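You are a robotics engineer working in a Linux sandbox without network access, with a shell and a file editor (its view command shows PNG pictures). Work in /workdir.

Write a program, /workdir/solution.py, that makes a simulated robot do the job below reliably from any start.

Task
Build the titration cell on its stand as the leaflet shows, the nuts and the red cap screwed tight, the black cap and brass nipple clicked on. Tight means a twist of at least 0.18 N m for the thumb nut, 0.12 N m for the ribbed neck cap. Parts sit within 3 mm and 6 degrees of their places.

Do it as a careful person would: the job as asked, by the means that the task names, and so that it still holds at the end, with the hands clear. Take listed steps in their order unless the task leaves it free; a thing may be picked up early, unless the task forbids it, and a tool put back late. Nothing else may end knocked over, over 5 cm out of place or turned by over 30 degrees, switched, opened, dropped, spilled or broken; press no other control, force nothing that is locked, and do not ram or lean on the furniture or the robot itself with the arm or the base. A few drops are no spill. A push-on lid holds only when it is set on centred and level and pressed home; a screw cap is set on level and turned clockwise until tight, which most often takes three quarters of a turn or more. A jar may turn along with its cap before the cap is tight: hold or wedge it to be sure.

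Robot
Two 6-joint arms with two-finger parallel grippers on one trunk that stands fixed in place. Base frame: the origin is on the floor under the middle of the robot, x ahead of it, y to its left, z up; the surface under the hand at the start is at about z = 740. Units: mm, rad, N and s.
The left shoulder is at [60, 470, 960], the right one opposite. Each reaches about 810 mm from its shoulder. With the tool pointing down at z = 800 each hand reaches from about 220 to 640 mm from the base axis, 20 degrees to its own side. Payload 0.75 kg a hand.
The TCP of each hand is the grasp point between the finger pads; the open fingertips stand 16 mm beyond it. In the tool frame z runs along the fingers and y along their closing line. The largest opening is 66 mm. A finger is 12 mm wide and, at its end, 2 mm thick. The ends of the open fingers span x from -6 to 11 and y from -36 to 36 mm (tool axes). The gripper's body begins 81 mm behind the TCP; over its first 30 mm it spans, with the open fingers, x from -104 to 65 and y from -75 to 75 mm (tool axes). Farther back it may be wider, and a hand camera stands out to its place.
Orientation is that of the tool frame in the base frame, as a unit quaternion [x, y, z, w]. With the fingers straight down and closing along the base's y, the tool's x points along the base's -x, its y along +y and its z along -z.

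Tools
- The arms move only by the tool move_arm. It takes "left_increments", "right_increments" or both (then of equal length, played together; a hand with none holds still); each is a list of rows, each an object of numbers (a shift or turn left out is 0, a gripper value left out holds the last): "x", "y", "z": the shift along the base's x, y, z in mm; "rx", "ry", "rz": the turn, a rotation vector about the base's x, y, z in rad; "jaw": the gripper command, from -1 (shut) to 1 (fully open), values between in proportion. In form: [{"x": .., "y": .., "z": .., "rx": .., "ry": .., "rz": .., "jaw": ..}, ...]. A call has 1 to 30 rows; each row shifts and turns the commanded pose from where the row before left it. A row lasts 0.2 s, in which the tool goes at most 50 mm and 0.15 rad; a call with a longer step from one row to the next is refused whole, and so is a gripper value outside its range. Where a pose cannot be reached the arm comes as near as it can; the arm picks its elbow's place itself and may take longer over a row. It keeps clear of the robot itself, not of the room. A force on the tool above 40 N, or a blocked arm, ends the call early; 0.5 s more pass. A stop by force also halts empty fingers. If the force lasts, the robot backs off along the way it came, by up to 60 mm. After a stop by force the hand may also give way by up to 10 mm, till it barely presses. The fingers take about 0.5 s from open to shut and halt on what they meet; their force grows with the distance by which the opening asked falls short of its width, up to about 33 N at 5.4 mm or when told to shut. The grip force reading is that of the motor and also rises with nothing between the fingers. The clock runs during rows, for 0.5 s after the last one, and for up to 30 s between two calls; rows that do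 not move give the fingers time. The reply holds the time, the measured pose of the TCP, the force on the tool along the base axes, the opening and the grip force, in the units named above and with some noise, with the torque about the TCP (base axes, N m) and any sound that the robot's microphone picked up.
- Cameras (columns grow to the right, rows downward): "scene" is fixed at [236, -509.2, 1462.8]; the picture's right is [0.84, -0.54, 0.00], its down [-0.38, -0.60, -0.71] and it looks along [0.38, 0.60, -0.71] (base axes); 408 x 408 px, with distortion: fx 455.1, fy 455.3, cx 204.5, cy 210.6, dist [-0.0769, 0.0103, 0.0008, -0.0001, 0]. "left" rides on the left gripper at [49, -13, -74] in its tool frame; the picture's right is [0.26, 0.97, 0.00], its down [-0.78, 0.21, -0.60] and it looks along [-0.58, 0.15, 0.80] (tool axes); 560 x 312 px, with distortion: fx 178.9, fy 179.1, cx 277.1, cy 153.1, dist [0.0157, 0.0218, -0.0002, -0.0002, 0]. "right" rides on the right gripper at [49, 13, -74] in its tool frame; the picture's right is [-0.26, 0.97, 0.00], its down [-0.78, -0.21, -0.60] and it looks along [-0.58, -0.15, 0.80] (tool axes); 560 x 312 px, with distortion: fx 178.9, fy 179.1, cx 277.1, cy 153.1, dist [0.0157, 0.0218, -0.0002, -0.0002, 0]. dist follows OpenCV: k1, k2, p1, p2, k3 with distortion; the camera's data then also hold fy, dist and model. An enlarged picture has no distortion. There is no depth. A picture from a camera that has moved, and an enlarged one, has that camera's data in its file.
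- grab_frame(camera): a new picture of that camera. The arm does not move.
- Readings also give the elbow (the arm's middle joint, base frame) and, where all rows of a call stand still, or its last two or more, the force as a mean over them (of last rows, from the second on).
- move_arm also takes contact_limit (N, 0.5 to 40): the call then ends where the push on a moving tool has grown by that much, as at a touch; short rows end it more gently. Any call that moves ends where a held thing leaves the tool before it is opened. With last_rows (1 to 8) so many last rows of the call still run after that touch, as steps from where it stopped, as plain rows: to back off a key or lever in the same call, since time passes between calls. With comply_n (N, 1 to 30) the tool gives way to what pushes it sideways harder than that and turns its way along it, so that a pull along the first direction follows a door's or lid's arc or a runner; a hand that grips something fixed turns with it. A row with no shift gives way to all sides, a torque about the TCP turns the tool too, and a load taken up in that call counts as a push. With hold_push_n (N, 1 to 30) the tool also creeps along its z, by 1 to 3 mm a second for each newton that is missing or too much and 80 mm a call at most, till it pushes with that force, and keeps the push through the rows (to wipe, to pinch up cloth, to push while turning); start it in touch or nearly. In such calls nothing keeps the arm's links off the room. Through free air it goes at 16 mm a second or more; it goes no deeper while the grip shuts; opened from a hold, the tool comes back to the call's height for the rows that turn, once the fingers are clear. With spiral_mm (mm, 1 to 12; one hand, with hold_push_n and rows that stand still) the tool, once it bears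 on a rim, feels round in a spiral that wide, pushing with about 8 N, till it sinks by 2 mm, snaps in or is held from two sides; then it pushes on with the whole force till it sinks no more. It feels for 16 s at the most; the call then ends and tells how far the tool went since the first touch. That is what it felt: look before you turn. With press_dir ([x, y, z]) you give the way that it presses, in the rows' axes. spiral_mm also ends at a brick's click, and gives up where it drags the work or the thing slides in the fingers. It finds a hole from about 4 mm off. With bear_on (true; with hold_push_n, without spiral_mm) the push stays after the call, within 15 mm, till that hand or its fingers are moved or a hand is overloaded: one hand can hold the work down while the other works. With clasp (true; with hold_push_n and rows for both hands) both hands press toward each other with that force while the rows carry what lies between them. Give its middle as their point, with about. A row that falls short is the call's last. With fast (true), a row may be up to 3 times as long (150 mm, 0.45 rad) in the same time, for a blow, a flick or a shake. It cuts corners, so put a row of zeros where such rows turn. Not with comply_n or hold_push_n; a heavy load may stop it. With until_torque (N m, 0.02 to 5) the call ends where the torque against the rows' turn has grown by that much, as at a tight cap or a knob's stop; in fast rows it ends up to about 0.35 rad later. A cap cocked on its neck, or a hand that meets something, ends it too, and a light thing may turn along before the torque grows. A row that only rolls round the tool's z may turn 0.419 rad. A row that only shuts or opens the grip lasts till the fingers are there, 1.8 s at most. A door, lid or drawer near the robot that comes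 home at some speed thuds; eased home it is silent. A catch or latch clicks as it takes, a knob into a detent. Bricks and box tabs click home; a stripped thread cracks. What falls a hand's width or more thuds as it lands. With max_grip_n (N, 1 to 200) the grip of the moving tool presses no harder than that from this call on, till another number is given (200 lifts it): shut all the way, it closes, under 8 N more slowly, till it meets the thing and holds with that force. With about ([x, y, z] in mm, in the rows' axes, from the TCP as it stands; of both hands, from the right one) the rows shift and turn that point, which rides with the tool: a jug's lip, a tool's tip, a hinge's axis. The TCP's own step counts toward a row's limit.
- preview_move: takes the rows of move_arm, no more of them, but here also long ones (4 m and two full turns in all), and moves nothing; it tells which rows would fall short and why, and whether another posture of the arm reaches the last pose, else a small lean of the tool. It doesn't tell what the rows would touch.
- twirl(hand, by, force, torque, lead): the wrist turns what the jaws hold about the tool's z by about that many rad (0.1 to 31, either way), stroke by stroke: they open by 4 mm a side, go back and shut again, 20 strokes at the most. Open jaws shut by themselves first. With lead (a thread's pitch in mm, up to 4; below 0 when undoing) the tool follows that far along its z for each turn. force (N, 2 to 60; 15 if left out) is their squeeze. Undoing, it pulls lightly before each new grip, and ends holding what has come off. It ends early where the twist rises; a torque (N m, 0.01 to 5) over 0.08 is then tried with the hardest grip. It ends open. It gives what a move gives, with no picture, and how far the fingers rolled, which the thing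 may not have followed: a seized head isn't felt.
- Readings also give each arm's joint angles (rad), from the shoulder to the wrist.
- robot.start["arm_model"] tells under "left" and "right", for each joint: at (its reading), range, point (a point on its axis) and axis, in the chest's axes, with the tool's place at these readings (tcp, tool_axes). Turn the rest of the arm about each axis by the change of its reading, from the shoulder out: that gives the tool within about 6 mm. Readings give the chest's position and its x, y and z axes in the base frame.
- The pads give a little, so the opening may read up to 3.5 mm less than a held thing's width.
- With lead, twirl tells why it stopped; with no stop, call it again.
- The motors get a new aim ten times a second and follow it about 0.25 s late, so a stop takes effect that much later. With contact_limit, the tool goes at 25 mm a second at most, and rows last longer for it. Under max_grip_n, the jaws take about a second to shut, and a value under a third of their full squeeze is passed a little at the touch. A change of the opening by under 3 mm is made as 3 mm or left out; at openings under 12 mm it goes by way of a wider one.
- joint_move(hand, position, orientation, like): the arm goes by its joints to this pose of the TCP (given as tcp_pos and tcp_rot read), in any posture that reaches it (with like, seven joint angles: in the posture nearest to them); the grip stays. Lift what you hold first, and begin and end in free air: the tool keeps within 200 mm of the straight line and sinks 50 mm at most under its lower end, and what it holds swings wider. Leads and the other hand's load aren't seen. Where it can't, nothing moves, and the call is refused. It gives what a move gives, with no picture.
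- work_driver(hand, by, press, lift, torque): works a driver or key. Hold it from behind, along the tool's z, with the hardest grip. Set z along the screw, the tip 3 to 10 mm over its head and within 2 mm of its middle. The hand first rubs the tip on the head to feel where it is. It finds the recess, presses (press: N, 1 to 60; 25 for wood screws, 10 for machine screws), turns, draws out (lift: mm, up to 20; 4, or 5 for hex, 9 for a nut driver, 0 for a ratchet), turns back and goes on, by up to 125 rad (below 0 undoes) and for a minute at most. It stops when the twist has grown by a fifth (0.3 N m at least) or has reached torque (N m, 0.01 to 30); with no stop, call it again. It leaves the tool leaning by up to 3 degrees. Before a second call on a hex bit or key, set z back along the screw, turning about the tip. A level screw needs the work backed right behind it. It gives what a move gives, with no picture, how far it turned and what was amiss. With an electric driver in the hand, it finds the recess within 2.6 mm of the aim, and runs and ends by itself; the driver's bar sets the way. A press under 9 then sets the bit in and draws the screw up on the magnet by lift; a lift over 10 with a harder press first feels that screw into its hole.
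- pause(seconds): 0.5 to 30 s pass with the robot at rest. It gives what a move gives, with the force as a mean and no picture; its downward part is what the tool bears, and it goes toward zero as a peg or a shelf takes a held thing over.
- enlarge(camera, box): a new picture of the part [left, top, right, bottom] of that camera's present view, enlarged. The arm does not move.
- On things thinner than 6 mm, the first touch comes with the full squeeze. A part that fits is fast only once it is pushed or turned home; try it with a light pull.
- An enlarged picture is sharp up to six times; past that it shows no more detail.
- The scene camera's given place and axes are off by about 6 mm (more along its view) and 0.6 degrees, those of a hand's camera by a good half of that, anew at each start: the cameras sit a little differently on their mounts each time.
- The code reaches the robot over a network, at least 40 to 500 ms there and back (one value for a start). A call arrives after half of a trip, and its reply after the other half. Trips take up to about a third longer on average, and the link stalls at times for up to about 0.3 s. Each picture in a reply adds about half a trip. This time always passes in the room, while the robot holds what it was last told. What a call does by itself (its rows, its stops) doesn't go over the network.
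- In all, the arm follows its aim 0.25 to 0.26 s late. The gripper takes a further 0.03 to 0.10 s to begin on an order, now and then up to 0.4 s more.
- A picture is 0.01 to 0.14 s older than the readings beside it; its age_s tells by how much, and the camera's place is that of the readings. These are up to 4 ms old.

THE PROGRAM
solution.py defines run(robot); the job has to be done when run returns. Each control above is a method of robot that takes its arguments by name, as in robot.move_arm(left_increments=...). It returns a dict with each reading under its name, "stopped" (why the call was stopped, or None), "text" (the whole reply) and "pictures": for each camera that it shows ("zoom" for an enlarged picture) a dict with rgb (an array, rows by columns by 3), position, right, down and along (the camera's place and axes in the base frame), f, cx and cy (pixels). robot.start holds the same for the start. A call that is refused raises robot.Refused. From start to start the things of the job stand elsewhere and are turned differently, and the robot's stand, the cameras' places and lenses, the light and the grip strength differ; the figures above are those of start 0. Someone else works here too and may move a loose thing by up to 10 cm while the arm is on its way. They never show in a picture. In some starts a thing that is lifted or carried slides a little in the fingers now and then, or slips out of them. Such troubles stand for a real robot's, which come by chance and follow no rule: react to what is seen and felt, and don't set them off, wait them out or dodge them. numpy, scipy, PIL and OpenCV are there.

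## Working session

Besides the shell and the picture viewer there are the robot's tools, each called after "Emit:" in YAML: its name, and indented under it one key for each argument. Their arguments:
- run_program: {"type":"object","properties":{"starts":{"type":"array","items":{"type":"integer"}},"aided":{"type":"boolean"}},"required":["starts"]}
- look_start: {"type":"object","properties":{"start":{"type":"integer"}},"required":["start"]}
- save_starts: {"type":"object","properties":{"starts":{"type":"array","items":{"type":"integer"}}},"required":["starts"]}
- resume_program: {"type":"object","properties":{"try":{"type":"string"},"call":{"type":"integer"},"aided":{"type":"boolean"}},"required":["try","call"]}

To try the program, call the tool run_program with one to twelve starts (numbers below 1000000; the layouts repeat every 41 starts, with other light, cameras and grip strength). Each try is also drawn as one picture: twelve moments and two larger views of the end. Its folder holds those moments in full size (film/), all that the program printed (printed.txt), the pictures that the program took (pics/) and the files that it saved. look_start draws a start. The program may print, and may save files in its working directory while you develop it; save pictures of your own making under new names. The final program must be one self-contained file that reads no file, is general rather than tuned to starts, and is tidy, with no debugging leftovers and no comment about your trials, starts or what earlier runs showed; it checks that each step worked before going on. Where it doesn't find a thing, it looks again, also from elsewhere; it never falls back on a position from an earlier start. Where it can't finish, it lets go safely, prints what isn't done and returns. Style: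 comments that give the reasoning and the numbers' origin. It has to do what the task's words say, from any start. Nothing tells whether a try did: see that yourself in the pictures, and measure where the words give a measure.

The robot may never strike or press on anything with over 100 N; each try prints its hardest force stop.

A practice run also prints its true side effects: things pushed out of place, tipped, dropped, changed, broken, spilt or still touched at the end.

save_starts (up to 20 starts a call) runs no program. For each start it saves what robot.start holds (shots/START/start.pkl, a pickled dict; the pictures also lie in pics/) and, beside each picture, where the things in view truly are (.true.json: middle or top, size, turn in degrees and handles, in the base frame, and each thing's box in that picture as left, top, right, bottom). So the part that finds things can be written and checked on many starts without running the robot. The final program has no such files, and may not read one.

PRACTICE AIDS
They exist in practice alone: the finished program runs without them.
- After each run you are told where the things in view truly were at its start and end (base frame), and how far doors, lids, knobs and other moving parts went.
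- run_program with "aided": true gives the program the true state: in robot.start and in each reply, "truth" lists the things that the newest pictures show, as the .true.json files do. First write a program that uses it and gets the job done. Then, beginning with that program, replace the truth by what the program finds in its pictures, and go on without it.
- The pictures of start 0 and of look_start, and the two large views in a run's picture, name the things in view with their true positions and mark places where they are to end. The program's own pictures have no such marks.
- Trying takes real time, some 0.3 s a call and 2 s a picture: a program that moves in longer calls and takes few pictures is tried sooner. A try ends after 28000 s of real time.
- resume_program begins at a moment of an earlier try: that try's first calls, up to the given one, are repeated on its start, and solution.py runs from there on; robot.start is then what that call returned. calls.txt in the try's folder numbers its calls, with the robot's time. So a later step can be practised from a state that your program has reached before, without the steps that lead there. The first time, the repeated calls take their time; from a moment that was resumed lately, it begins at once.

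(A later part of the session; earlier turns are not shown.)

```bash
cd /workdir && wc -l dev/poke0.py dev/pour.py dev/barturn.py dev/drops.py && cat dev/poke0.py && cat dev/pour.py | head -70 && cat src/20_parts.py
```

```text
  23 dev/poke0.py
  13 dev/pour.py
  26 dev/barturn.py
  16 dev/drops.py
  78 total
from go import *
def bar_truth(g,cup):
    r=g.robot.grab_frame(camera='scene'); T={t['name']:t for t in r['truth']}
    for cam in ('left','right'):
        if 'small stir bar' in T and 'cell cup' in T: break
        r=g.robot.grab_frame(camera=cam); T.update({t['name']:t for t in r['truth']})
    if 'small stir bar' not in T: return None
    b,c=T['small stir bar'],T['cell cup']; return np.subtract(b['centre'],c['centre'])[:2],b['yaw']-90
def setup(robot,run):
    g=resume(robot,run,'stir_bar'); g.stop=None
    rod,cup,bar=(g.named[n] for n in ('gas inlet','cup','stir bar'))
    seat=Seat(cup,(0,0,3+1.8-rod.kind.foot),70)
    arm=g.fetch(rod,[seat]).arm; spin=g.line_up(arm,rod,seat)
    def at(xy,h=0):
        p,R=g.hand_for(rod,seat,spin,h); return p+np.r_[xy,0],R
    def tip(): return rod.point(0,0,rod.kind.foot)-cup.point(0,0,3)
    return g,arm,rod,cup,bar,at,tip
def state(bar,cup): return (bar.point(0,0,12.5)-cup.pose()[0])[:2],unit(bar.pose()[1][:2,2])
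def look(g,arm,bar,cup,rod):
    bar.loosen([3,3,0.05,0,0,0.2]); ok=[]
    for cam in (arm.other.camera,arm.camera):
        v=cam.shoot(cup.point(0,0,12)[None],36); ok+=[g.fit(v,cup,cup.parent),g.fit(v,rod),g.fit(v,bar)]
    c,u=state(bar,cup); g.log('LOOK',ok,c,bearing(u)/DEG,'truth',bar_truth(g,cup))
from go import *
def force_pour(n=1):
    """Makes the first n looks into the cup after a drop report the bar 5 mm off."""
    old,look=Job.drop_in,Job.lies_in; left=[n]; fresh=[False]
    def drop_in(s,*a):
        old(s,*a); left[0]-=1; fresh[0]=True
    def lies_in(s,bar,seat):
        ok=look(s,bar,seat)
        s.log('true offset' if fresh[0] else 'after pour',ok,bar.point(0,0,12.5)-seat.pose()[0])
        if fresh[0] and left[0]>=0: bar.p=bar.p+[6,0,0]
        fresh[0]=False
        return ok
    Job.drop_in,Job.lies_in=drop_in,lies_in


def skin(solid, step):
    """Points about `step` apart on a solid's surface."""
    found = []
    if isinstance(solid, Lathe):
        for corner, side in zip(solid.profile, solid.sides):
            for r, z in np.linspace(corner, corner + side, 2 + int(norm(side) / step))[1:]:
                a = np.linspace(0, 2 * np.pi, 1 + int(2 * np.pi * r / step), endpoint=False)
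                found.append(solid.at + np.c_[r * np.cos(a), r * np.sin(a), z + 0 * a])
        return np.vstack(found)
    for triangle in solid.corners[solid.mesh.simplices]:
        n = 1 + int(2 * norm(triangle - triangle[[1, 2, 0]]).max() / step)
        found.append(np.array([(i, j, n - i - j) for i in range(n + 1) for j in range(n + 1 - i)]) / n @ triangle)
    P = np.vstack(found)
    return np.vstack([solid.corners, P[np.unique((P // step).astype(int), axis=0, return_index=True)[1]]])


# ----------------------------------------------------------------------------
# The parts. Their sizes were measured by fitting outlines to enlarged pictures.
# A part's origin lies on its axis, in the face that bears it when it is fitted.
# ----------------------------------------------------------------------------

TABLE = 740.0


class Grip:
    """Where the fingers take a thing.

    band: the heights between which they may hold it.  width: its thickness there.
    at: the upright line that they close on.  wall: or the radius of a wall round
    that line.  end: 1 if they can only come from its top, -1 if from its bottom or side.
    """

    def __init__(self, band, width, at=(0, 0), wall=0.0, end=0):
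        self.band, self.width, self.at, self.wall, self.end = band, width, at, wall, end

    def places(self, R):
        """For a hand turned so in the thing's axes, where it has the middle of its
        pads (x = 3.5) on the line and their lowest corner at the foot of the band.
        The tips go well past the line; short of it they squeeze a round thing out."""
        low, high = self.band
        middle, past, cos, sin = (low + min(high, low + 16)) / 2, 8, -R[2, 2], norm(R[:2, 2])
        if self.end * cos < -0.05 or (self.wall and abs(cos) < 0.6):
            return []      # the rest of the thing is in a finger's way
        if cos > 0.5:
            past = max((middle - low - 5 * sin) / cos, 4.5)
            middle = low + 5 * sin + past * cos
        return [np.r_[self.at - y * unit(R[:2, 1]), middle] - R @ [3.5, 0, 16 - past] for y in {self.wall, -self.wall}]


class Kind:
    """What is alike in all things of one sort.

    colour: what catches the eye on it, if anything does.  patch: the middle and
    radius of that, if it is not the whole.  keyed: its turn about z matters.
    bold: how strong its edges are against those of most things.  spare: a grip
    for when it has fallen so that no hand gets to the first one.
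    """

    def __init__(self, solids, grip=None, colour=None, patch=None, keyed=False, bold=1.0, spare=None):
        self.solids, self.grip, self.colour, self.keyed, self.bold = solids, grip, colour, keyed, bold
        self.grips = [grip, spare] if spare else [grip]
        self.skin = np.vstack([skin(s, 3 + np.ptp(s.corners[:, 0]) / 30) for s in solids])
        self.foot, self.top = self.skin[:, 2].min(), self.skin[:, 2].max()
        self.radius = norm(self.skin[:, :2]).max()
        self.patch = np.array(patch or (0, 0, (self.foot + self.top) / 2, self.radius))

    def rests(self):
        """The turns in which it can lie on a level top: upright, on its side, upside
        down. On an end it stays only if it may lean by 11 degrees without toppling."""
        if self.keyed:
            return [np.eye(3)]
        outline = np.c_[norm(self.skin[:, :2]), self.skin[:, 2] - self.skin[:, 2].mean()].round(2)
        hull, faces = ConvexHull(np.vstack([outline, outline * [-1, 1]])), []
        for ends, (out, up, offset) in zip(hull.points[hull.simplices], hull.equations):
            along = ends @ [up, -out]
            faces.append((min(-along.min(), along.max()) / -offset, np.arctan2(out, -up)))
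        side = max(face for face in faces if 1 < face[1] < 2.1)[1]
        ends = [abs(angle) for margin, angle in faces if margin > 0.2 and abs(np.sin(angle)) < 0.01]
        return [ry(angle) for angle in sorted([side, *ends])]

    def leans(self):
        """First guesses for how it lies when it is propped up on something."""
        return [np.eye(3)] if self.keyed else [ry(angle * DEG) for angle in range(10, 180, 20)]


def tube(bore, outside, low, high, **options):
    return Lathe([(bore, low), (outside, low), (outside, high), (bore, high)], **options)


def rod(*outline, **options):
    """A solid through these (radius, height) corners, from the bottom up."""
    return Lathe([(0, outline[0][1]), *outline, (0, outline[-1][1])], **options)


def mark(radius, height, x, y):
    """A circle that shows on a face."""
    return Lathe([(0, height - 0.1), (radius, height), (0, height)], (x, y, 0), glass=True)


# Colours as View.tints measures them against the bench top.
BLACK, BLUE, BRASS = (0.05, -0.03, -0.42), (-0.39, 0.54, -0.3), (0.27, -0.72, -0.18)
GREEN, ORANGE, RED = (-0.65, -0.45, -0.33), (0.63, -1.0, -0.12), (1.05, 0.0, -0.25)
PALE_BLUE, TAN, YELLOW = (-0.19, 0.28, -0.16), (0.18, -0.32, -0.11), (0.24, -1.22, -0.17)

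PORTS = {"green": (-16.5, -16.5), "yellow": (16.5, 16.5), "blue": (-16.5, 16.5)}
NECK = (16.5, -16.5)
POSTS = ((-55, 0), (55, 0))

STAND = Kind([Block((-74.9, -64.8, 0), (74.9, 64.8, 40), rounding=3.8),
              Lathe([(26.53, 40), (33.8, 40), (33.8, 52), (28.45, 52), (26.53, 50)])]
             + [rod((3.95, 40), (3.95, 144.7), (2.8, 147), at=(*at, 0)) for at in POSTS],
             Grip((43, 52), 7.3, wall=30.15), BLACK, (0, 0, 47, 40), keyed=True)
TRAY = Kind([Block((-105.4, -52.4, 0), (110, 47.9, 10))], None, PALE_BLUE, (0, 0, 10, 70), keyed=True)
RACK = Kind([Block((-105, -20, 78), (105, 20, 89.7)), Block((-105, -35, 0), (105, 35, 7)),
             Block((-105, -20, 7), (-97, 20, 78)), Block((97, -20, 7), (105, 20, 78))],
            None, YELLOW, (75, 0, 102, 12), keyed=True)      # its patch is the indicator in it
LEAFLET = Kind([Block((0, -211, 0), (3, 211, 303))], keyed=True)

HEAD = Kind([Block((-37, -37, 0), (37, 37, 14)), Block((37, -17, 0), (71, 17, 14)),
             Block((-71, -17, 0), (-37, 17, 14)), tube(5.3, 7.5, 14, 28, at=(*NECK, 0), plain=(0,))]
            + [mark(4.6, 14, *at) for at in POSTS]
            + [mark(r, 14, *at) for at in PORTS.values() for r in (8.63, 14.45)],
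            Grip((16.5, 28), 15.5, at=NECK), YELLOW, (*PORTS["yellow"], 14, 18), keyed=True)
CUP = Kind([Lathe([(0, 0), (25, 0), (25, 16), (33, 28), (33, 74.6), (31, 74.6), (31, 29), (23, 17), (23, 3), (0, 3)],
                  glass=True, plain=(2, 3, 5, 6, 7, 8), lines=[(33, z) for z in (34.5, 46.5, 58.5)])],
           Grip((62, 74.6), 3.5, wall=32, end=1), bold=0.85, spare=Grip((0, 14), 52, end=-1))
GASKET = Kind([Lathe([(35.2, -6), (37.4, -6), (37.4, 3.9), (30.2, 3.9), (30.2, 0), (35.2, 0)])],
              Grip((-0.3, 3.9), 7.2, wall=33.8), ORANGE, (0, 0, 0, 45), bold=1.2)
SPACER = Kind([Lathe([(4.4, 0), (8.95, 0), (8.95, 79.3), (6.2, 79.3), (4.4, 77)])], Grip((52, 75), 17.8),
              patch=(0, 0, 40, 24))
STIR_BAR = Kind([rod((2.2, 0), (3.85, 1.3), (4.45, 4), (4.45, 21), (3.85, 23.7), (2.2, 25), plain=(3, 4))],
                Grip((8, 17), 8.9), patch=(0, 0, 12.5, 9))
NUT = Kind([Lathe([(4.32, 0), (7.8, 0), (7.8, 5), (13.7, 5), (13.7, 15.9), (4.32, 15.9)])],
           Grip((3.5, 15.7), 27.6), BLACK)
SEPTUM = Kind([rod((3.4, -9.15), (4.44, -8.2), (4.44, 0), (7.32, 0), (7.32, 5.7))],
              Grip((0, 5.7), 14.6), TAN, bold=0.9)
RED_CAP = Kind([Lathe([(8.3, 0), (12.42, 0), (12.42, 19.75), (4.4, 19.75), (4.4, 16.3), (8.3, 16.3)])],
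               Grip((6, 19.7), 24.8), RED)
SLEEVE = Kind([Lathe([(5.65, -12.1), (7.1, -12.1), (8.23, -11.07), (8.23, 0), (10.46, 0), (10.46, 8.85), (7.2, 8.85),
                      (5.65, 7.35)])], Grip((1.5, 8.8), 20.9))
GAS_INLET = Kind([rod((8.8, 0), (8.8, 19.8), (3.85, 19.8), (3.85, 26.7), (2.8, 27.9)),
                  rod((2.6, -74.1), (2.6, -25.6), (5.3, -22), (5.3, 0))], Grip((6, 19.7), 17.7), GREEN, (0, 0, 10, 11))
INDICATOR = Kind([rod((8.88, 0), (8.88, 23.75), (3.9, 23.75), (3.9, 30.7), (2.9, 31.9)),
                  rod((3.6, -72.1), (5.15, -70.7), (5.15, 0), glass=True)],
                 Grip((8, 23.7), 17.8), YELLOW, (0, 0, 12, 11))
GENERATOR = Kind([Lathe([(0, 0), (9.38, 0), (9.38, 26.9), (6.2, 26.9), (5, 25.7), (5, 14), (0, 14)],
                        lines=[(9.38, 13.1)]),
                  rod((3.3, -74.4), (5.19, -72.9), (5.19, 0), glass=True)],
                 Grip((10, 26.9), 18.8), BLUE, (0, 0, 13, 11))
NIPPLE = Kind([Lathe([(4.2, 0), (7.35, 0), (7.35, 12.9), (2.8, 12.9), (2.8, 21.5), (2.25, 24.8), (0, 24.8), (0, 9),
                      (4.2, 9)], plain=(4,), lines=[(7.35, 9.05)])], Grip((3, 12.7), 15), BRASS)
BLACK_CAP = Kind([Lathe([(4.2, 0), (7.97, 0), (7.97, 14.9), (6, 17), (0, 17), (0, 9), (4.2, 9)],
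                        lines=[(7.97, 8.6)])], Grip((3.5, 14.9), 15.9), BLACK)
BEAD_TUBE = Kind([rod((3.7, -11.3), (4.7, -10.6), (4.7, 0), (8.15, 0), (10.45, 3.8), (10.45, 33.9), (7.85, 37.8),
                      plain=(5, 6)), tube(5.42, 7.75, 37.8, 47.8, glass=True)],
                 Grip((14, 32), 21), patch=(0, 0, 18, 18))
STOPPER = Kind([rod((3.9, -9.5), (4.74, -8.8), (4.74, 0), (7.85, 0), (7.85, 10.6), (6.6, 11.75))],
               Grip((2, 10.6), 15.7), bold=0.96)

# The tray's pockets, 55 mm apart and 6 deep, and the rack's holes, 50 mm apart.
POCKETS = {"first sleeve": (SLEEVE, -82.5, -27.5), "second sleeve": (SLEEVE, -27.5, -27.5),
           "third sleeve": (SLEEVE, 27.5, -27.5), "septum": (SEPTUM, 82.5, -27.5),
           "first spacer": (SPACER, -82.5, 27.5), "second spacer": (SPACER, -27.5, 27.5),
           "stir bar": (STIR_BAR, 27.5, 27.5), "stopper": (STOPPER, 82.5, 27.5)}
HOLES = {"gas inlet": (GAS_INLET, -75), "generator": (GENERATOR, -25),
         "bead tube": (BEAD_TUBE, 25), "indicator": (INDICATOR, 75)}
# In the order of the search: what has been found is not taken for something smaller.
LOOSE = {"head": HEAD, "gasket": GASKET, "red cap": RED_CAP, "first nut": NUT, "second nut": NUT,
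         "black cap": BLACK_CAP, "nipple": NIPPLE, "cup": CUP}

# The gripper in the tool's axes, carved from pictures of it. A finger's y
# counts from its inner face.
FINGER = Hull([(x, y, z) for z, xs, ys in (
    (16, (-1.5, 8.5), (0, 2)), (0, (-8, 12.5), (0, 8.5)), (-30, (-21, 22), (2, 22)),
    (-48, (-28, 30), (4, 25.5)), (-70, (-21, 22), (5, 27))) for x in xs for y in ys])
PALM = [Hull([(i * x, j * y, z) for x, y in ((22, 75), (38, 30)) for i in (1, -1) for j in (1, -1)
              for z in (-70, -106)]),
        Block((-38, -32, -200), (38, 32, -106), drawn=False),
        Block((-104, -30, -150), (-38, 30, -92), drawn=False),
        Block((40, -24, -92), (63, 24, -68), drawn=False)]
FINGER_SKIN = np.vstack([(P := skin(FINGER, 2.5))[P[:, 2] > -5], (P := skin(FINGER, 6))[P[:, 2] <= -5]])
PALM_SKIN = np.vstack([skin(solid, 9) for solid in PALM])
LINK = rod((45, -45), (45, 345), drawn=False)
```

```bash
cd /workdir && cat dev/bardrop.py dev/bardrop2.py dev/drops.py dev/dropstat2.py dev/barturn.py; ls dev/attic; ls -d /tmp/src_*
```

```text
from go import *
def cycles(robot,variants,count):
    g=Rig(Log(robot)); g.flaws=[]
    g.survey(); bar=g.named['stir bar']; kind=bar.kind
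    g.persist(bar,None,lambda: g.put_down(bar) or True)
    place=bar.point(0,0,12.5); g.log('place',place); out=open('drops.txt','w')
    todo=itertools.cycle(variants); R=rz(bearing(bar.pose()[1][:,2]))@ry(np.pi/2)
    for i in range(count):
        def cycle():
            v=next(todo)
            seats=on_bench(kind,place,R,True)+on_bench(kind,place,rz(np.pi)@R,True)
            way=g.fetch(bar,seats); arm,seat=way.arm,way.seat
            spin=g.setting(bar,seat)[1]
            goal=g.hand_for(bar,seat,spin,v.get('h',36))
            if v.get('tilt'):
                c=goal[0]+goal[1]@[3.5,0,8]; W=turn(goal[1][:,1]*v['tilt']*DEG); goal=(c+W@(goal[0]-c),W@goal[1])
            g.go(arm,arm.solve(*raised(goal,20))); g.sink(arm,goal,(12,4,0),9)
            if v.get('light'):
                arm.send([{'jaw':-1.},{},{}],max_grip_n=v['light'])
            gap=arm.gap; p0=bar.point(0,0,12.5); R0=bar.pose()[1]; ax=unit(R0[:,2]*[1,1,0]); tx=arm.pose()[1][:,0]
            pitch=np.arcsin(R0[2,2]*np.sign(ax@tx))/DEG; ax=ax*np.sign(ax@tx)
            arm.held,arm.shut=0.,False
            arm.send([{'jaw':float(2*v.get('open',12.9)/66-1)},{}],**({'max_grip_n':200} if v.get('light') and not v.get('slow') else {}))
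            if v.get('slow'): arm.send([{}],max_grip_n=200)
            Rl=rz(bearing(R0[:,2]))@ry(np.pi/2); q=np.r_[p0[:2],TABLE+4.45]
            bar.put(None,q-Rl[:,2]*12.5,Rl,[3,3,0.3,0.02,0.02,0.1])
            arm.jaw(30)
            view=arm.camera.shoot(q[None],35)
            guesses=[(None,q+d*ax-(rz(a)@Rl)[:,2]*12.5,rz(a)@Rl) for d in (0,-4,4,-8,8,-12,12,-18,18) for a in (0,.25,-.25)]
            ok=g.try_out(view,bar,guesses,[3,3,0.3,0.02,0.02,0.15])
            d=bar.point(0,0,12.5)-q
            print(v['name'],round(pitch,1),int(bool(ok)),gap,round(d@ax,1),round(d@np.cross(EZ,ax),1),round(np.arcsin(bar.pose()[1][:,2]@np.cross(EZ,ax))/DEG,1),round(lean(-arm.pose()[1])/DEG),g.robot.n,file=out,flush=True)
            if not ok: raise Hitch('lost')
            return True
        try: g.persist(bar,None,cycle)
        except Trouble as e: print(e); break
from go import *
import core
Fit.run=__import__('harness')._run      # no overlays
def cycles(robot,variants,count):
    g=Rig(Log(robot)); g.flaws=[]; g.save=lambda n:None
    g.survey(); bar=g.named['stir bar']; kind=bar.kind
    g.persist(bar,None,lambda: g.put_down(bar) or True)
    out=open('drops.txt','w'); rng=np.random.default_rng(int(abs(bar.p[0])*1000))
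    bodies=[t.body() for t in g.things if t is not bar]
    grid=np.array([[x,y,TABLE+5] for x in range(320,520,15) for y in range(-300,400,15)])
    free=np.array([min(b.clearance(p[None],90) for b in bodies) for p in grid])
    eff=np.array([np.maximum(g.effort(p+12*EZ,0),g.effort(p+90*EZ,0)) for p in grid])
    k=(free-6*eff.min(1)).argmax(); place=grid[k]; side=g.arms[eff[k].argmin()]
    g.log('place',place,free[k],eff[k]); R=rz(bearing(place-side.shoulder))@ry(np.pi/2)
    todo=itertools.cycle(variants); seats=on_bench(kind,place,R,True)+on_bench(kind,place,rz(np.pi)@R,True)
    def home():
        g.TILTS=Job.TILTS; kind.grips=[kind.grip]; g.shift(bar,g.fetch(bar,seats)); return True
    g.persist(bar,None,home)
    for i in range(count):
        def cycle():
            v=next(todo); d=v.get('off',0)*rng.choice([-1,1])
            g.TILTS=np.array([0.]); kind.grips=[Grip((8+d,17+d),8.9)]
            way=g.plan(bar,seats)
            if not way.arm or way.ease<-8: home(); return False
            arm,seat=way.arm,way.seat
            arm.send([{}],max_grip_n=v.get('grip',200))
            g.grasp(arm,bar,way.grip,way.hand); Rg=arm.pose()[1]; c=Rg.T@(bar.point(0,0,12.5)-arm.pose()[0])
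            bar.grip=way.grip; bar.hand_to(arm,[.1,.1,.1,.001,.001,.001])
            held,Rb=bar.p+bar.R@[0,0,12.5],swing(bar.R[:,2],unit(bar.R[:,2]*[1,0,1]))@bar.R; held[1]=0
            bar.p,bar.R=inverse(squared(kind,inverse((held-Rb@[0,0,12.5],Rb))))
            g.rise(arm,28)
            spin=g.setting(bar,seat)[1]
            goal=g.hand_for(bar,seat,spin,v.get('h',36))
            mid=goal[0]+goal[1]@(bar.p+bar.R@[0,0,12.5]); W=turn(goal[1][:,0]*v.get('roll',0)*DEG)@turn(goal[1][:,1]*v.get('pitch',0)*DEG); goal=(mid+W@(goal[0]-mid),W@goal[1])
            g.go(arm,arm.solve(*raised(goal,20))); g.sink(arm,goal,(10,4,0),9)
            if v.get('light'): arm.send([{'jaw':-1.},{},{}],max_grip_n=v['light'])
            if v.get('wait'): arm.send([{}]*v['wait'])
            gap=arm.gap; p0=bar.point(0,0,12.5); R0=bar.pose()[1]; ax=unit(R0[:,2]*[1,1,0]); tx=arm.pose()[1][:,0]
            pitch=np.arcsin(R0[2,2]*np.sign(ax@tx))/DEG; ax=ax*np.sign(ax@tx); tilt=lean(-arm.pose()[1])/DEG
            arm.held,arm.shut=0.,False
            arm.send([{'jaw':float(2*v.get('open',12.9)/66-1)},{}],**({'max_grip_n':200} if v.get('light') or v.get('grip') else {}))
            Rl=rz(bearing(R0[:,2]))@ry(np.pi/2); q=np.r_[p0[:2],TABLE+4.45]
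            bar.put(None,q-Rl[:,2]*12.5,Rl,[3,3,0.3,0.02,0.02,0.1])
            if arm.gap<28: arm.jaw(30)
            view=arm.camera.shoot(q[None],45)
            guesses=[(None,q+d*ax-(rz(a)@Rl)[:,2]*12.5,rz(a)@Rl) for d in (0,-4,4,-8,8,-12,12,-18,18,-25,25) for a in (0,.25,-.25)]
            ok=g.try_out(view,bar,guesses,[3,3,0.3,0.02,0.02,0.15])
            d=bar.point(0,0,12.5)-q
            print(v['name'],round(pitch,2),int(bool(ok)),gap,round(d@ax,1),round(d@np.cross(EZ,ax),1),round(np.arcsin(bar.pose()[1][:,2]@np.cross(EZ,ax))/DEG,1),round(tilt),g.robot.n,*c.round(1),file=out,flush=True)
            if not ok: raise Hitch('lost')
            return True
        try: g.persist(bar,None,cycle)
        except Trouble as e: print(e); break
from go import *
import random
_send=Arm.send
def send(a,rows,**k):
    if getattr(a,'inject',False) and a.held and len(rows)>=7:
        a.inject=False; i=random.randrange(1,min(len(rows),30)-4)
        rows[i]['jaw']=float(2*(a.gap+10)/66-1); rows[i+3]['jaw']=-1.
        open('log.txt','a').write('%d INJECT row %d of %d\n'%(a.robot.n,i,len(rows)))
    return _send(a,rows,**k)
Arm.send=send
def arm_drops(names):
    names=list(names); _l=Hands.line_up
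    def line_up(s,arm,thing,seat):
        if thing.name in names: names.remove(thing.name); arm.inject=True
        return _l(s,arm,thing,seat)
    Hands.line_up=line_up
import glob,numpy as np,sys
rows=[]
for k,f in enumerate(sorted(x for a in sys.argv[1:] for x in glob.glob('/workdir/runs/%s_*/drops.txt'%a))):
    rows+=[(l.split()[0],k,*map(float,l.split()[1:])) for l in open(f)]
N=np.array([r[0] for r in rows]); A=np.array([r[1:] for r in rows])
k,pitch,ok,gap,al,ac,rot,tilt,n,cx,cy,cz=A[:,:12].T
bad=(ok==0)|(np.hypot(al,ac)>3.5)|(abs(rot)>6)
def table(name,v,edges):
    print(name,' | '.join('%g..%g: %d/%d (+%d)'%(a,b,bad[m].sum(),m.sum(),(bad&m&(al>0)).sum()) for a,b in zip(edges,edges[1:]) for m in [(v>=a)&(v<b)] if m.any()))
print(' | '.join('%s %d/%d'%(x,bad[N==x].sum(),(N==x).sum()) for x in sorted(set(N))))
table('run',k,range(40)); table('pitch',pitch,[-9,-.3,-.15,-.05,.05,.15,.3,9]); table('cx',cx,[-9,0,1,2,3,4,5,6,7,19])
table('cy',cy,[-9,-1.5,-.8,-.3,.3,.8,1.5,9]); table('cz',cz,[0,11,12,12.5,13,13.5,14,15,19]); table('gap',gap,[0,6.9,7.05,7.15,7.25,7.35,7.5,9])
for x in sorted(set(N)):
    m=(N==x)&~bad; print(x,'good: along mean %.2f sd %.2f across mean %.2f sd %.2f rot sd %.2f'%(al[m].mean(),al[m].std(),ac[m].mean(),ac[m].std(),rot[m].std()))
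import sys,glob,json; sys.path.insert(0,'/workdir/dev')
from offl import *
from go import *
class R0: n=0
for d in sorted(glob.glob('/workdir/runs/0[78]*_*/state_gasket.pkl')):
    d=os.path.dirname(d); s=open(d+'/log.txt').read()
    if 'SEATED bar True' not in s or 'SAVED gasket call' not in s: continue
    try: g=pickle.load(open(d+'/state_gasket.pkl','rb'))
    except Exception as e: continue
    for o in [g,g.scene,*g.arms,*[a.camera for a in g.arms]]: o.robot=R0
    n=int(re.findall(r'SAVED gasket call (\d+)',s)[-1]); takes=s.count('grasped gasket')
    side=re.findall(r'(left|right) gasket',s.split('SAVED gasket call')[0])[-1]
    f=open(d+'/log.pkl','rb')
    k=0
    while True:
        rec=pickle.load(f); k+='zoom' in rec[3]['pictures']
        if rec[0]==n: break
    pic=rec[3]['pictures']['zoom']
    F=sorted(glob.glob(d+'/pics/*_zoom.png'),key=lambda f:int(f.split('/')[-1].split('_')[0]))
    if len(F)<k: continue
    pic['rgb']=cv2.imread(F[k-1])[...,::-1]
    cam=getattr(g,side).camera; view=View(cam,pic); bar,cup,stand=g.named['stir bar'],g.named['cup'],g.named['stand']
    before=bar.pose()[1][:,2].copy(); pb=bar.point(0,0,12.5)
    bar.loosen([2,2,0.05,0,0,0.15]); ok=g.fit(view,bar)
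    ax=bar.pose()[1][:,2]
    print(d[-12:],takes,int(ok),'%.1f -> %.1f'%(np.arcsin(before@stand.R[:,1])/DEG,np.arcsin(ax@stand.R[:,1])/DEG),(bar.point(0,0,12.5)-pb)[:2],end='\n' if takes>1 else ' | ')
80_skills_pour.py
90_job_pour.py
90_job_pour_last.py
/tmp/src_043
/tmp/src_110
/tmp/src_121
/tmp/src_124
/tmp/src_before_foot
```

```bash
cd /workdir && sed -n 1,232p solution.py
```

```text
"""Builds the titration cell on its stand.

The parts fit with about 1 mm of play, while the arms' readings are off by
several mm and degrees. So nothing is done blind: outlines of the known parts
are fitted to enlarged pictures, and one filter learns from all fits where the
things are and how the arms and cameras err.

The bench is surveyed with the hand cameras, and the stand is drawn to where an
upright hand reaches its threads. Then each part, in the leaflet's order, is
taken, measured over its seat by both hands' cameras, lowered by feel and
looked at again. Threads are turned to a measured torque, and catches are
pressed until they are heard to snap. Whatever goes otherwise is a Hitch: the
part is sought anew and its step is done again.
"""
import collections
import contextlib
import itertools

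import cv2
import numpy as np
from scipy.spatial import ConvexHull
from scipy.spatial.transform import Rotation

EY, EZ = np.eye(3)[1:]
DEG = np.pi / 180


class Trouble(Exception):
    """The job cannot go on; the text says why."""


class Hitch(Trouble):
    """Something went otherwise than planned, which calls for a new look and a new try."""


# ----------------------------------------------------------------------------
# Geometry. Lengths are in mm and angles in rad; a pose is a pair (p, R).
# ----------------------------------------------------------------------------

def norm(v):
    return np.linalg.norm(v, axis=-1)


def unit(v):
    v = np.asarray(v, float)
    return v / np.maximum(norm(v), 1e-12)[..., None]


def wrap(angle):
    return (angle + np.pi) % (2 * np.pi) - np.pi


def turn(w):
    """The rotation matrix of a rotation vector."""
    return cv2.Rodrigues(np.asarray(w, float))[0]


def rotvec(R):
    return Rotation.from_matrix(R).as_rotvec()


def ry(angle):
    c, s = np.cos(angle), np.sin(angle)
    return np.array([[c, 0, s], [0, 1, 0], [-s, 0, c]])


def rz(angle):
    c, s = np.cos(angle), np.sin(angle)
    return np.array([[c, -s, 0], [s, c, 0], [0, 0, 1]])


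def bearing(v):
    return np.arctan2(v[1], v[0])


def swing(a, b):
    """The shortest rotation that takes the direction a to the direction b."""
    axis = np.cross(a, b)
    return turn(unit(axis) * np.arctan2(norm(axis), np.dot(a, b)))


def lean(R):
    """The angle between a frame's z and its parent's."""
    return np.arccos(np.clip(R[2, 2], -1, 1))


def tool(azimuth, tilt, roll=0.0):
    """A hand pointing down, its fingers then swung out by tilt toward azimuth."""
    return rz(azimuth) @ ry(np.pi - tilt) @ rz(roll)


def twist_map(p, R, about):
    """Takes a small shift and turn of the point p, in the axes R, to the
    shift of the point `about` and the turn, in the base's axes."""
    return np.block([[R, np.cross(R.T, about - p).T], [np.zeros((3, 3)), R]])


class Lathe:
    """A solid of revolution about z: a closed profile of (radius, height),
    running outward along the bottom, up the outside and back over the top.

    glass: hides nothing.  plain: corners that leave no line in a picture.
    lines: further circles that do.  drawn=False: only blocks views and moves.
    """

    def __init__(self, profile, at=(0, 0, 0), glass=False, plain=(), lines=(), drawn=True):
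        self.profile, self.at = np.array(profile, float), np.array(at, float)
        self.glass, self.plain, self.lines, self.drawn = glass, plain, lines, drawn
        self.sides = np.roll(self.profile, -1, 0) - self.profile
        self.radius = self.profile[:, 0].max()
        self.corners = self.at + list(itertools.product(
            (-self.radius, self.radius), (-self.radius, self.radius),
            (self.profile[:, 1].min(), self.profile[:, 1].max())))

    def edges(self, eye, step):
        """Points, tangents and outward normals of its circles and its outline."""
        def ring(r, z, normal, a):
            c, s = np.cos(a), np.sin(a)
            return (np.stack([r * c, r * s, z + 0 * a], 1), np.stack([-s, c, 0 * a], 1),
                    np.stack([normal[0] * c, normal[0] * s, normal[1] + 0 * a], 1))

        def around(r):
            count = max(12, int(2 * np.pi * r / step))
            return (np.arange(count) + 0.5) * 2 * np.pi / count

        eye = eye - self.at
        normals = unit(self.sides[:, ::-1] * [1, -1])
        found = [ring(r, z, (0.7, 0.7), around(r)) for r, z in self.lines]
        for i, ((r, z), side, normal) in enumerate(zip(self.profile, self.sides, normals)):
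            if r > 0 and i not in self.plain:
                found.append(ring(r, z, unit(normal + normals[i - 1]), around(r)))
            # The outline of a cone is the two lines where a ray just grazes it.
            if side[1] > 0.5 * step:
                cos = (r - normal[1] * (eye[2] - z) / normal[0]) / max(norm(eye[:2]), 1e-6)
                count = max(1, int(norm(side) / step))
                k = (np.arange(count) + 0.5) / count
                for sign in (1, -1) if abs(cos) < 1 else ():
                    a = np.full(count, bearing(eye) + sign * np.arccos(cos))
                    P, _, N = ring(r + k * side[0], z + k * side[1], normal, a)
                    found.append((P, ring(0, 0, unit(side), a)[2], N))
        P, T, N = (np.vstack(a) for a in zip(*found))
        return P + self.at, T, N

    def hides(self, eye, P):
        """Which of the sight lines from the eye to the points it cuts."""
        hidden = np.zeros(len(P), bool)
        o, d = eye - self.at, P - eye
        dd, od, oo = (d[:, :2] ** 2).sum(1) + 1e-9, d[:, :2] @ o[:2], o[:2] @ o[:2]
        near = np.flatnonzero(oo - od * od / dd < self.radius ** 2)
        if self.glass or not len(near):
            return hidden
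        dd, od, dz = dd[near], od[near], d[near, 2] + 1e-9
        for (r0, z0), (r1, z1) in zip(self.profile, self.profile + self.sides):
            if abs(z1 - z0) < 1e-6:
                t = (z0 - o[2]) / dz
                rr = oo + 2 * t * od + t * t * dd
                hidden[near] |= (t > 0) & (t < 1) & ((rr - r0 * r0) * (rr - r1 * r1) < 0)
            elif r0 + r1 > 0:
                k = (r1 - r0) / (z1 - z0)
                m = r0 + k * (o[2] - z0)
                a, b = dd - (k * dz) ** 2 + 1e-12, od - m * k * dz
                square = b * b - a * (oo - m * m)
                for sign in (1, -1):
                    t = (sign * np.sqrt(np.maximum(square, 0)) - b) / a
                    z = o[2] + t * dz
                    hidden[near] |= (square > 0) & (t > 0) & (t < 1) & ((z - z0) * (z - z1) < 0)
        return hidden

    def distance(self, P):
        """From the points to its surface; below zero inside."""
        d = (np.c_[norm((P - self.at)[:, :2]), P[:, 2] - self.at[2]])[:, None] - self.profile
        t = np.clip((d * self.sides).sum(2) / ((self.sides ** 2).sum(1) + 1e-9), 0, 1)
        level = d[..., 1] / (self.sides[:, 1] + 1e-9)
        crossed = (level >= 0) & (level < 1) & (d[..., 0] < level * self.sides[:, 0])
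        return norm(d - t[..., None] * self.sides).min(1) * np.where(crossed.sum(1) % 2, -1, 1)


class Hull:
    """The convex solid spanned by some corners. It blocks views and moves."""
    drawn = False

    def __init__(self, corners):
        self.corners = np.array(corners, float)
        self.mesh = ConvexHull(self.corners)
        self.planes = np.unique(self.mesh.equations.round(6), axis=0)

    def hides(self, eye, P):
        rate = (P - eye) @ self.planes[:, :3].T + 1e-9
        t = -(self.planes[:, :3] @ eye + self.planes[:, 3]) / rate
        enter = np.where(rate < 0, t, 0).max(1)
        return np.maximum(enter, 0) < np.where(rate > 0, t, 1).min(1).clip(max=1)

    def distance(self, P):
        return (P @ self.planes[:, :3].T + self.planes[:, 3]).max(1)


class Block(Hull):
    """A box between two corners. Rounded edges show only as its outline."""

    def __init__(self, low, high, drawn=True, rounding=0.0):
        self.middle, self.half = np.add(high, low) / 2, np.subtract(high, low) / 2
        self.drawn, self.rounding = drawn, rounding
        signs = np.array(list(itertools.product((1, -1), repeat=3)))
        super().__init__(np.vstack([self.middle + signs * (self.half - rounding * (1 - axis))
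                                    for axis in np.eye(3)[:3 if rounding else 1]]))

    def edges(self, eye, step):
        found, axes, inner = [(np.zeros((0, 3)),) * 3], np.eye(3), self.half - self.rounding
        for a, s1, s2 in itertools.product(range(3), (1, -1), (1, -1)):
            count = max(1, int(2 * inner[a] / step))
            k = (2 * np.arange(count)[:, None] + 1) / count - 1
            side = s1 * axes[a - 1] + s2 * axes[a - 2]
            at, normal = self.middle + side * inner, 0.7 * side
            if self.rounding:
                normal = unit(np.cross(axes[a], at - eye))
                normal *= np.sign(normal @ side)
            if (normal * side >= 0).all():
                found.append((at + self.rounding * normal + k * axes[a] * inner, axes[a] + 0 * k, normal + 0 * k))
        return tuple(np.vstack(a) for a in zip(*found))

    def distance(self, P):
        out = abs(P - self.middle) - self.half
        return norm(np.maximum(out, 0)) + np.minimum(out.max(1), 0)


def skin(solid, step):
    """Points about `step` apart on a solid's surface."""
    found = []
    if isinstance(solid, Lathe):
        for corner, side in zip(solid.profile, solid.sides):
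            for r, z in np.linspace(corner, corner + side, 2 + int(norm(side) / step))[1:]:
                a = np.linspace(0, 2 * np.pi, 1 + int(2 * np.pi * r / step), endpoint=False)
```

```bash
cd /workdir && cat src/30_belief.py src/40_arm.py
```

```text
# ----------------------------------------------------------------------------
# What is known, and how well. One Kalman filter holds the errors of the arms'
# readings, of the cameras' mounts and of the place of every thing, so that
# each picture both finds things and calibrates the robot.
# ----------------------------------------------------------------------------

class Belief:
    def __init__(self):
        self.cov = np.zeros((0, 0))
        self.owners = []

    def enlist(self, owner, spread):
        first = len(self.cov)
        owner.belief, owner.states = self, slice(first, first + len(spread))
        self.cov = np.pad(self.cov, (0, len(spread)))
        self.owners.append(owner)
        self.reset(owner.states, spread)

    def reset(self, states, spread):
        self.fade(states, 0.0, spread)

    def fade(self, states, keep, spread):
        """Keeps a share of what is known of these states; the rest is new chance."""
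        self.cov[states] *= keep
        self.cov[:, states] *= keep
        self.cov[states, states] += (1 - keep ** 2) * np.diag(np.square(spread))

    def update(self, A, prior, found, information):
        """The quantities A x, whose covariance was `prior`, came out as
        `found` in a fit that added this much information."""
        gain = np.linalg.solve(prior, A @ self.cov).T
        after = np.linalg.inv(np.linalg.inv(prior) + information)
        change = gain @ found
        self.cov -= gain @ (prior - after) @ gain.T
        self.cov = (self.cov + self.cov.T) / 2
        for owner in self.owners:
            owner.absorb(change[owner.states])


class Frame:
    """A pose in a parent's axes; its six states are a shift and a turn."""

    def __init__(self, belief, parent, p, R, spread):
        self.parent, self.p, self.R = parent, np.array(p, float), np.array(R, float)
        belief.enlist(self, spread)

    def base(self):
        return self.parent.pose() if self.parent else (np.zeros(3), np.eye(3))

    def pose(self):
        p, R = self.base()
        return p + R @ self.p, R @ self.R

    def point(self, *local):
        p, R = self.pose()
        return p + R @ local

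    def jacobian(self, about):
        """How the states shift the point `about` of this frame, and turn it."""
        J = self.parent.jacobian(about) if self.parent else np.zeros((6, len(self.belief.cov)))
        p, R = self.base()
        J[:, self.states] += twist_map(p + R @ self.p, R, about)
        return J

    def absorb(self, change):
        self.p, self.R = self.p + change[:3], turn(change[3:]) @ self.R

    def put(self, parent, p, R, spread):
        self.parent, self.p, self.R = parent, np.array(p, float), np.array(R, float)
        self.belief.reset(self.states, spread)

    def hand_to(self, parent, spread):
        """Stays where it is, but goes with another parent from now on."""
        (p, R), (p0, R0) = self.pose(), parent.pose()
        self.put(parent, (p - p0) @ R0, R0.T @ R, spread)

    def loosen(self, spread):
        self.belief.cov[self.states, self.states] += np.diag(np.square(spread))

    def supports(self):
        """Itself, what it rests on, and so on down to the bench."""
        return [self] + (self.parent.supports() if self.parent else [])

    def rides_on(self, other):
        return self is other or (self.parent is not None and self.parent.rides_on(other))


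class Body:
    """Solids at a pose."""

    def __init__(self, solids, p, R):
        self.solids, self.p, self.R = solids, p, R
        self.corners = np.vstack([s.corners for s in solids]) @ R.T + p
        low, high = self.corners.min(0), self.corners.max(0)
        self.middle, self.size = (low + high) / 2, norm(high - low) / 2

    def moved(self, twist, about):
        W = turn(twist[3:])
        return Body(self.solids, about + W @ (self.p - about) + twist[:3], W @ self.R)

    def local(self, P):
        return (P - self.p) @ self.R

    def edges(self, eye, step):
        found = [s.edges(self.local(eye), step) for s in self.solids if s.drawn]
        P, T, N = (np.vstack(a) @ self.R.T for a in zip(*found))
        return P + self.p, T, N

    def hides(self, eye, P):
        hidden = np.zeros(len(P), bool)
        near = np.flatnonzero(norm(np.cross(unit(P - eye), self.middle - eye)) < self.size)
        for solid in self.solids if len(near) else ():
            hidden[near] |= solid.hides(self.local(eye), self.local(P[near]))
        return hidden

    def clearance(self, P, far):
        """The least distance to the points, or `far` if that is less."""
        Q = self.local(P[norm(P - self.middle) < self.size + far])
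        for solid in self.solids if len(Q) else ():
            near = ((Q > solid.corners.min(0) - far) & (Q < solid.corners.max(0) + far)).all(1)
            if near.any():
                far = min(far, solid.distance(Q[near]).min())
        return far


class Thing(Frame):
    """A thing of the job. Its home is the pocket or hole that it comes from, if any;
    its grip is the one by which it was last taken."""

    def __init__(self, belief, name, kind, home):
        super().__init__(belief, None, np.zeros(3), np.eye(3), np.zeros(6))
        self.name, self.kind, self.home, self.grip = name, kind, home, kind.grip

    def body(self):
        return Body(self.kind.solids, *self.pose())

    def hold(self):
        """The arm that holds it, the grip, and the hand's pose in the thing's axes."""
        return self.parent, self.grip, inverse((self.p, self.R))


# ----------------------------------------------------------------------------
# The arms.
# ----------------------------------------------------------------------------

# Link lengths and the upper arm's crook, as they follow from the joints'
# points in robot.start["arm_model"].
UPPER_ARM, FOREARM, HAND, CROOK = 305.85, 300.0, 199.8, 0.19597
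OPENING = 66.0

# How far the real hand may be from the readings. The task's "2 to 6 degrees"
# are mostly fixed offsets of the joints, above all of the wrist's rolls; then come
# bending under the arm's weight (rad per N m) and the shoulder's place and lean.
ARM_SPREAD = [0.03, 0.03, 0.03, 0.045, 0.035, 0.045] + [0, 3e-4, 5e-4, 5e-3, 5e-3, 0] + [2, 2, 2, 0.004, 0.004, 0]
# What that model leaves over; it is new after about 100 mm of travel.
SLACK_SPREAD = [0.25] * 3 + [0.0015] * 3

# A joint stops short of its aim: it sags (rad per N m of weight), and its
# friction holds it back against the way it moves (rad, and rad per N m).
# These are first guesses; Arm.lag learns the rest from the readings.
SAG = np.array([0, -2.4, -1.3, -15, 0, 0]) / 1000
DRAG = np.array([2.6, 7.0, 7.5, 2.0, 3.0, 3.0]) / 1000
LOAD_DRAG = np.array([0, 1.2, 0, 0, 0, 0]) / 1000
# The joints' stiffness (N m per rad), from their lag while the hand presses.
STIFFNESS = np.array([180, 250, 550, 25, 40, 19])


class Arm:
    """Steers the real hand, not the command, and is the frame of that hand."""
    parent = None
    rides_on = Frame.rides_on
    point = Frame.point

    def __init__(self, robot, belief, side):
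        self.robot, self.side, self.sign = robot, side, 1 if side == "right" else -1
        model = robot.start["arm_model"][side]
        self.shoulder = np.add(model["point"][1], robot.start["chest position"])
        self.limits = np.delete(model["range"], 2, 0)      # the third joint is a dummy
        # Near a straight wrist its two rolls race each other, and the hand strays
        # from its readings by degrees. The wrist is therefore kept bent one way.
        self.limits[4, 0] = 0.31
        self.q = np.delete(model["at"], 2)
        self.gap, self.force = robot.start[side + "_finger_gap"], np.zeros(3)
        self.errors = np.zeros(len(ARM_SPREAD) + len(SLACK_SPREAD))
        belief.enlist(self, ARM_SPREAD + SLACK_SPREAD)
        self.way, self.lag = np.ones(6), np.zeros((2, 6))
        self.aim = self.command = self.other = None
        self.held = 0.0      # the opening with which it holds a thing
        self.shut = self.snapped = False

    # --- kinematics ---

    def chain(self, q):
        """The hand's pose, and each joint's axis and a point on it."""
        swung = rz(self.sign * q[0])
        elbow = self.shoulder + swung @ ry(q[1] + CROOK)[:, 2] * UPPER_ARM
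        fore = swung @ ry(q[1] + q[2])
        wrist = elbow + fore[:, 2] * FOREARM
        rolled = fore @ rz(self.sign * q[3])
        R = rolled @ ry(q[4]) @ rz(self.sign * q[5])
        axes = np.array([self.sign * EZ, swung[:, 1], swung[:, 1],
                         self.sign * fore[:, 2], rolled[:, 1], self.sign * R[:, 2]])
        pivots = np.array([self.shoulder, self.shoulder, elbow, wrist, wrist, wrist])
        return wrist + R[:, 2] * HAND, R, axes, pivots

    def rates(self, q):
        p, _, axes, pivots = self.chain(q)
        return np.vstack([np.cross(axes, p - pivots).T, axes.T])

    def weight(self, q):
        """Torque of the arm's weight at each joint (N m), from rough masses (kg)."""
        _, R, axes, pivots = self.chain(q)
        shoulder, elbow, wrist = pivots[1:4]
        places = np.array([(shoulder + elbow) / 2, (elbow + wrist) / 2, wrist, wrist + 80 * R[:, 2]])
        masses = np.array([1.2, 1.0, 0.4, 0.9]) * (np.arange(6)[:, None] <= [1, 2, 3, 5])
        moments = masses @ places - masses.sum(1)[:, None] * pivots
        return -9.81e-3 * (moments[:, 1] * axes[:, 0] - moments[:, 0] * axes[:, 1])

    def bent(self, q):
        return q + self.errors[:6] + self.errors[6:12] * self.weight(q)

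    def pose(self, q=None):
        """Where the real hand is at these readings."""
        p, R, _, _ = self.chain(self.bent(self.q if q is None else q))
        W, e = turn(self.errors[15:18]), self.errors
        return self.shoulder + W @ (p - self.shoulder) + e[12:15] + e[18:21], turn(e[21:]) @ W @ R

    def solve(self, p, R):
        """The readings at which the real hand has this pose; None if out of reach."""
        W, e = turn(self.errors[15:18]), self.errors
        R = W.T @ turn(-e[21:]) @ R
        wrist = (p - e[12:15] - e[18:21] - self.shoulder) @ W - R[:, 2] * HAND
        cos = (wrist @ wrist - UPPER_ARM ** 2 - FOREARM ** 2) / (2 * UPPER_ARM * FOREARM)
        # Nearly straight, the elbow answers a mm with a degree; folded up, the
        # hand comes too near the upper arm and the trunk.
        if not -0.75 < cos < 0.985:
            return None
        bend = np.arccos(cos)
        rise = (np.arctan2(norm(wrist[:2]), wrist[2])
                - np.arctan2(FOREARM * np.sin(bend), UPPER_ARM + FOREARM * cos))
        M = (rz(bearing(wrist)) @ ry(rise + bend)).T @ R
        q = np.array([self.sign * bearing(wrist), rise - CROOK, bend + CROOK,
                      self.sign * bearing(M[:, 2]), lean(M), self.sign * np.arctan2(M[2, 1], -M[2, 0])])
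        q = q - (self.bent(q) - q)
        return q if ((q > self.limits[:, 0] + 0.03) & (q < self.limits[:, 1] - 0.03)).all() else None

    def strain(self, q):
        """How awkward a posture is, counted like mm of clearance: a nearly straight elbow
        or wrist, a forearm rolled over, and most of all a joint with no way left to go."""
        if q is None:
            return np.inf
        bend, spare = q[2] - CROOK, np.minimum(q - self.limits[:, 0], self.limits[:, 1] - q).min()
        return (12 * max(0, 0.65 - bend) + 10 * max(0, 0.55 - q[4]) + 0.5 * abs(q[3])
                + 80 * max(0, 0.35 - bend, 0.13 - spare))

    def jacobian(self, about):
        J = np.zeros((6, len(self.belief.cov)))
        p = self.pose()[0]
        at_hand = twist_map(p, np.eye(3), about)
        joints = at_hand @ self.rates(self.bent(self.q))
        J[:, self.states] = np.hstack([joints, joints * self.weight(self.q),
                                       twist_map(self.shoulder, np.eye(3), about), at_hand])
        return J

    def absorb(self, change):
        self.errors += change

    def bodies(self, q=None):
        """Its two fingers, its palm and its two links."""
        q = self.q if q is None else q
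        (p, R), joints = self.pose(q), self.chain(self.bent(q))[3][1:4]
        return ([Body([FINGER], p + s * R[:, 1] * self.gap / 2, R * [1, s, 1]) for s in (1, -1)] + [Body(PALM, p, R)]
                + [Body([LINK], a, swing(EZ, unit(b - a))) for a, b in zip(joints, joints[1:])])

    def sharpened(self, q, p, R=None):
        """Joint readings come in whole mrad; a pose read with them is finer."""
        p0, R0, _, _ = self.chain(q)
        J = self.rates(q)
        A, b = [np.eye(6) / 4e-4, J[:3] / 0.08], [np.zeros(6), (p - p0) / 0.08]
        if R is not None:
            A, b = [np.eye(6) / 4e-3, J[:3] / 0.05, J[3:] / 2e-4], [b[0], (p - p0) / 0.05, rotvec(R @ R0.T) / 2e-4]
        return q + np.linalg.lstsq(np.vstack(A), np.concatenate(b), rcond=None)[0]

    def note(self, reply):
        q = self.sharpened(np.delete(reply[self.side + "_joint angles"], 2), reply[self.side + "_tcp_pos"])
        keep = np.exp(-norm(self.rates(q) @ (q - self.q) * [1, 1, 1, 200, 200, 200]) / 100)
        self.belief.fade(slice(self.states.stop - 6, self.states.stop), keep, SLACK_SPREAD)
        self.errors[18:] *= keep
        self.q, self.gap = q, reply[self.side + "_finger_gap"]
        self.force = np.array(reply.get(self.side + "_mean force", reply[self.side + "_ft_force"]))

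    # --- motion ---

    def call(self, name, **arguments):
        try:
            reply = getattr(self.robot, name)(**arguments)
        except self.robot.Refused as refusal:
            raise Hitch("the robot refused a move: %s" % refusal)
        self.note(reply)
        self.other.note(reply)
        self.snapped |= "snap" in reply["text"]
        return reply

    def lead(self, q, push=np.zeros(3)):
        """By how much the aim has to be ahead for the joints to come to q and push so.
        A goal beyond what the hand touches would not do for a push: the shoulder
        stays behind, the wrist goes on, and the push is askew."""
        weight = self.weight(q)
        return (SAG * weight + self.way * (DRAG + LOAD_DRAG * abs(weight))
                + (self.lag[0] * (1 - self.way) + self.lag[1] * (1 + self.way)) / 2
                + push @ self.rates(q)[:3] / 1000 / STIFFNESS)

    def relax(self):
        """Aims at where the hand would stay without friction, so that it neither
        presses on what it holds nor creeps when it is shaken."""
        self.way = np.zeros(6)
        self.send(self.rows([self.q + self.lead(self.q)]))

    def anchor(self):
        """Rows only add to the command, which no reading gives. A joint move to where
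        the hand is makes the command known; where that fails, the reading is near it.
        An elbow that has snapped through is bent back on the way."""
        self.aim = self.q + self.lead(self.q) + max(CROOK + 0.15 - self.q[2], 0) * np.array([0, -0.5, 1, 0, -0.5, 0])
        p, R, _, _ = self.chain(self.aim)
        try:
            failed = self.call("joint_move", hand=self.side, position=p.tolist(),
                               orientation=Rotation.from_matrix(R).as_quat().tolist(),
                               like=np.insert(self.aim, 2, 0).tolist())["stopped"]
        except Hitch:
            failed = True
        self.aim = self.q if failed else self.aim
        self.command = self.chain(self.aim)[:2]

    def rows(self, aims, most=0.13):
        """Rows through these joint aims, split to stay under 50 mm and `most` rad."""
        rows = []
        for aim in aims:
            steps = np.array([self.rates(q) @ (aim - self.aim) for q in (self.aim, (self.aim + aim) / 2, aim)])
            count = 1 + int(max(norm(steps[:, :3]).max() / 42, norm(steps[:, 3:]).max() / most))
            for q in np.linspace(self.aim, aim, count + 1)[1:]:
                (p, R, _, _), (p0, R0) = self.chain(q), self.command
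                # Rounded as the robot rounds them, or the command would drift.
                shift, spin = (p - p0).round(1), (rotvec(R @ R0.T) / DEG).round(2) * DEG
                self.command = p0 + shift, turn(spin) @ R0
                rows.append(dict(zip(("x", "y", "z", "rx", "ry", "rz"), np.r_[shift, spin].tolist())))
            self.aim = aim
        return rows

    def send(self, rows, **options):
        for first in range(0, len(rows), 30):
            reply = self.call("move_arm", **{self.side + "_increments": rows[first:first + 30]}, **options)
            reply["stopped"] = reply["stopped"] or "out of reach" in reply["text"]
            if reply["stopped"]:
                self.anchor()
                break
        if self.gap < min(0.5 * self.held, 2.5):
            self.held = 0.0
            raise Hitch("it slipped out of the %s hand" % self.side)
        return reply

    def follow(self, path, learn=0.6, jaw=None, push=np.zeros(3)):
        """Through these readings, one to a row, with friction allowed for."""
        aims, last = [], self.q
        for q in path:
            self.way = np.where(abs(q - last) > 5e-4, np.sign(q - last), self.way)
            aims.append(q + self.lead(q, push))
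            last = q
        rows = self.rows(aims)
        if jaw is not None and not self.held:
            rows[0]["jaw"], self.shut = float(2 * jaw / OPENING - 1), False
        if self.send(rows)["stopped"]:
            raise Hitch("the %s arm was stopped on its way" % self.side)
        # Each aim also has some chance error, so only a share of a miss is learnt.
        miss = learn * np.clip(path[-1] - self.q, -0.02, 0.02)
        self.lag = np.clip(self.lag + miss * (0.75 + np.outer([-0.25, 0.25], self.way)), -0.05, 0.05)

    def bear(self, q, force):
        """Pushes straight down from q."""
        return self.send(self.rows([q + self.lead(q, -force * EZ)]))

    def roll(self, to, step, **options):
        """Turns the last joint alone, `step` rad to a row; the others rest on their friction."""
        return self.send(self.rows([np.r_[self.aim[:5], self.sign * to]], step), **options)

    def joint_path(self, start, goal, step=30):
        """Evenly in the joints, about `step` mm to a row."""
        change = goal - start
        span = max(norm(self.rates((start + goal) / 2)[:3] @ change), abs(change).max() * 250)
        return list(np.linspace(start, goal, 2 + int(span / step))[1:])

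    def line(self, start, goal, step=10):
        """Straight from one pose to another; None if some of it is out of reach."""
        shift, spin = goal[0] - start[0], rotvec(goal[1] @ start[1].T)
        count = 1 + int(max(norm(shift), norm(spin) * 150) / step)
        path = [self.solve(start[0] + k * shift, turn(k * spin) @ start[1])
                for k in np.arange(1, count + 1) / count]
        return None if any(q is None for q in path) else path

    def eased(self, path):
        """The same path with its last step drawn out, so that nothing overshoots."""
        before = path[-2] if len(path) > 1 else self.q
        return path[:-1] + [before + k * (path[-1] - before) for k in (0.6, 0.9, 1)]

    def jaw(self, opening):
        self.held, self.shut = 0.0, not opening
        self.send([{"jaw": float(2 * opening / OPENING - 1)}, {}])

    def let_go(self):
        if self.shut:
            self.jaw(min(self.gap + 10, OPENING))
```

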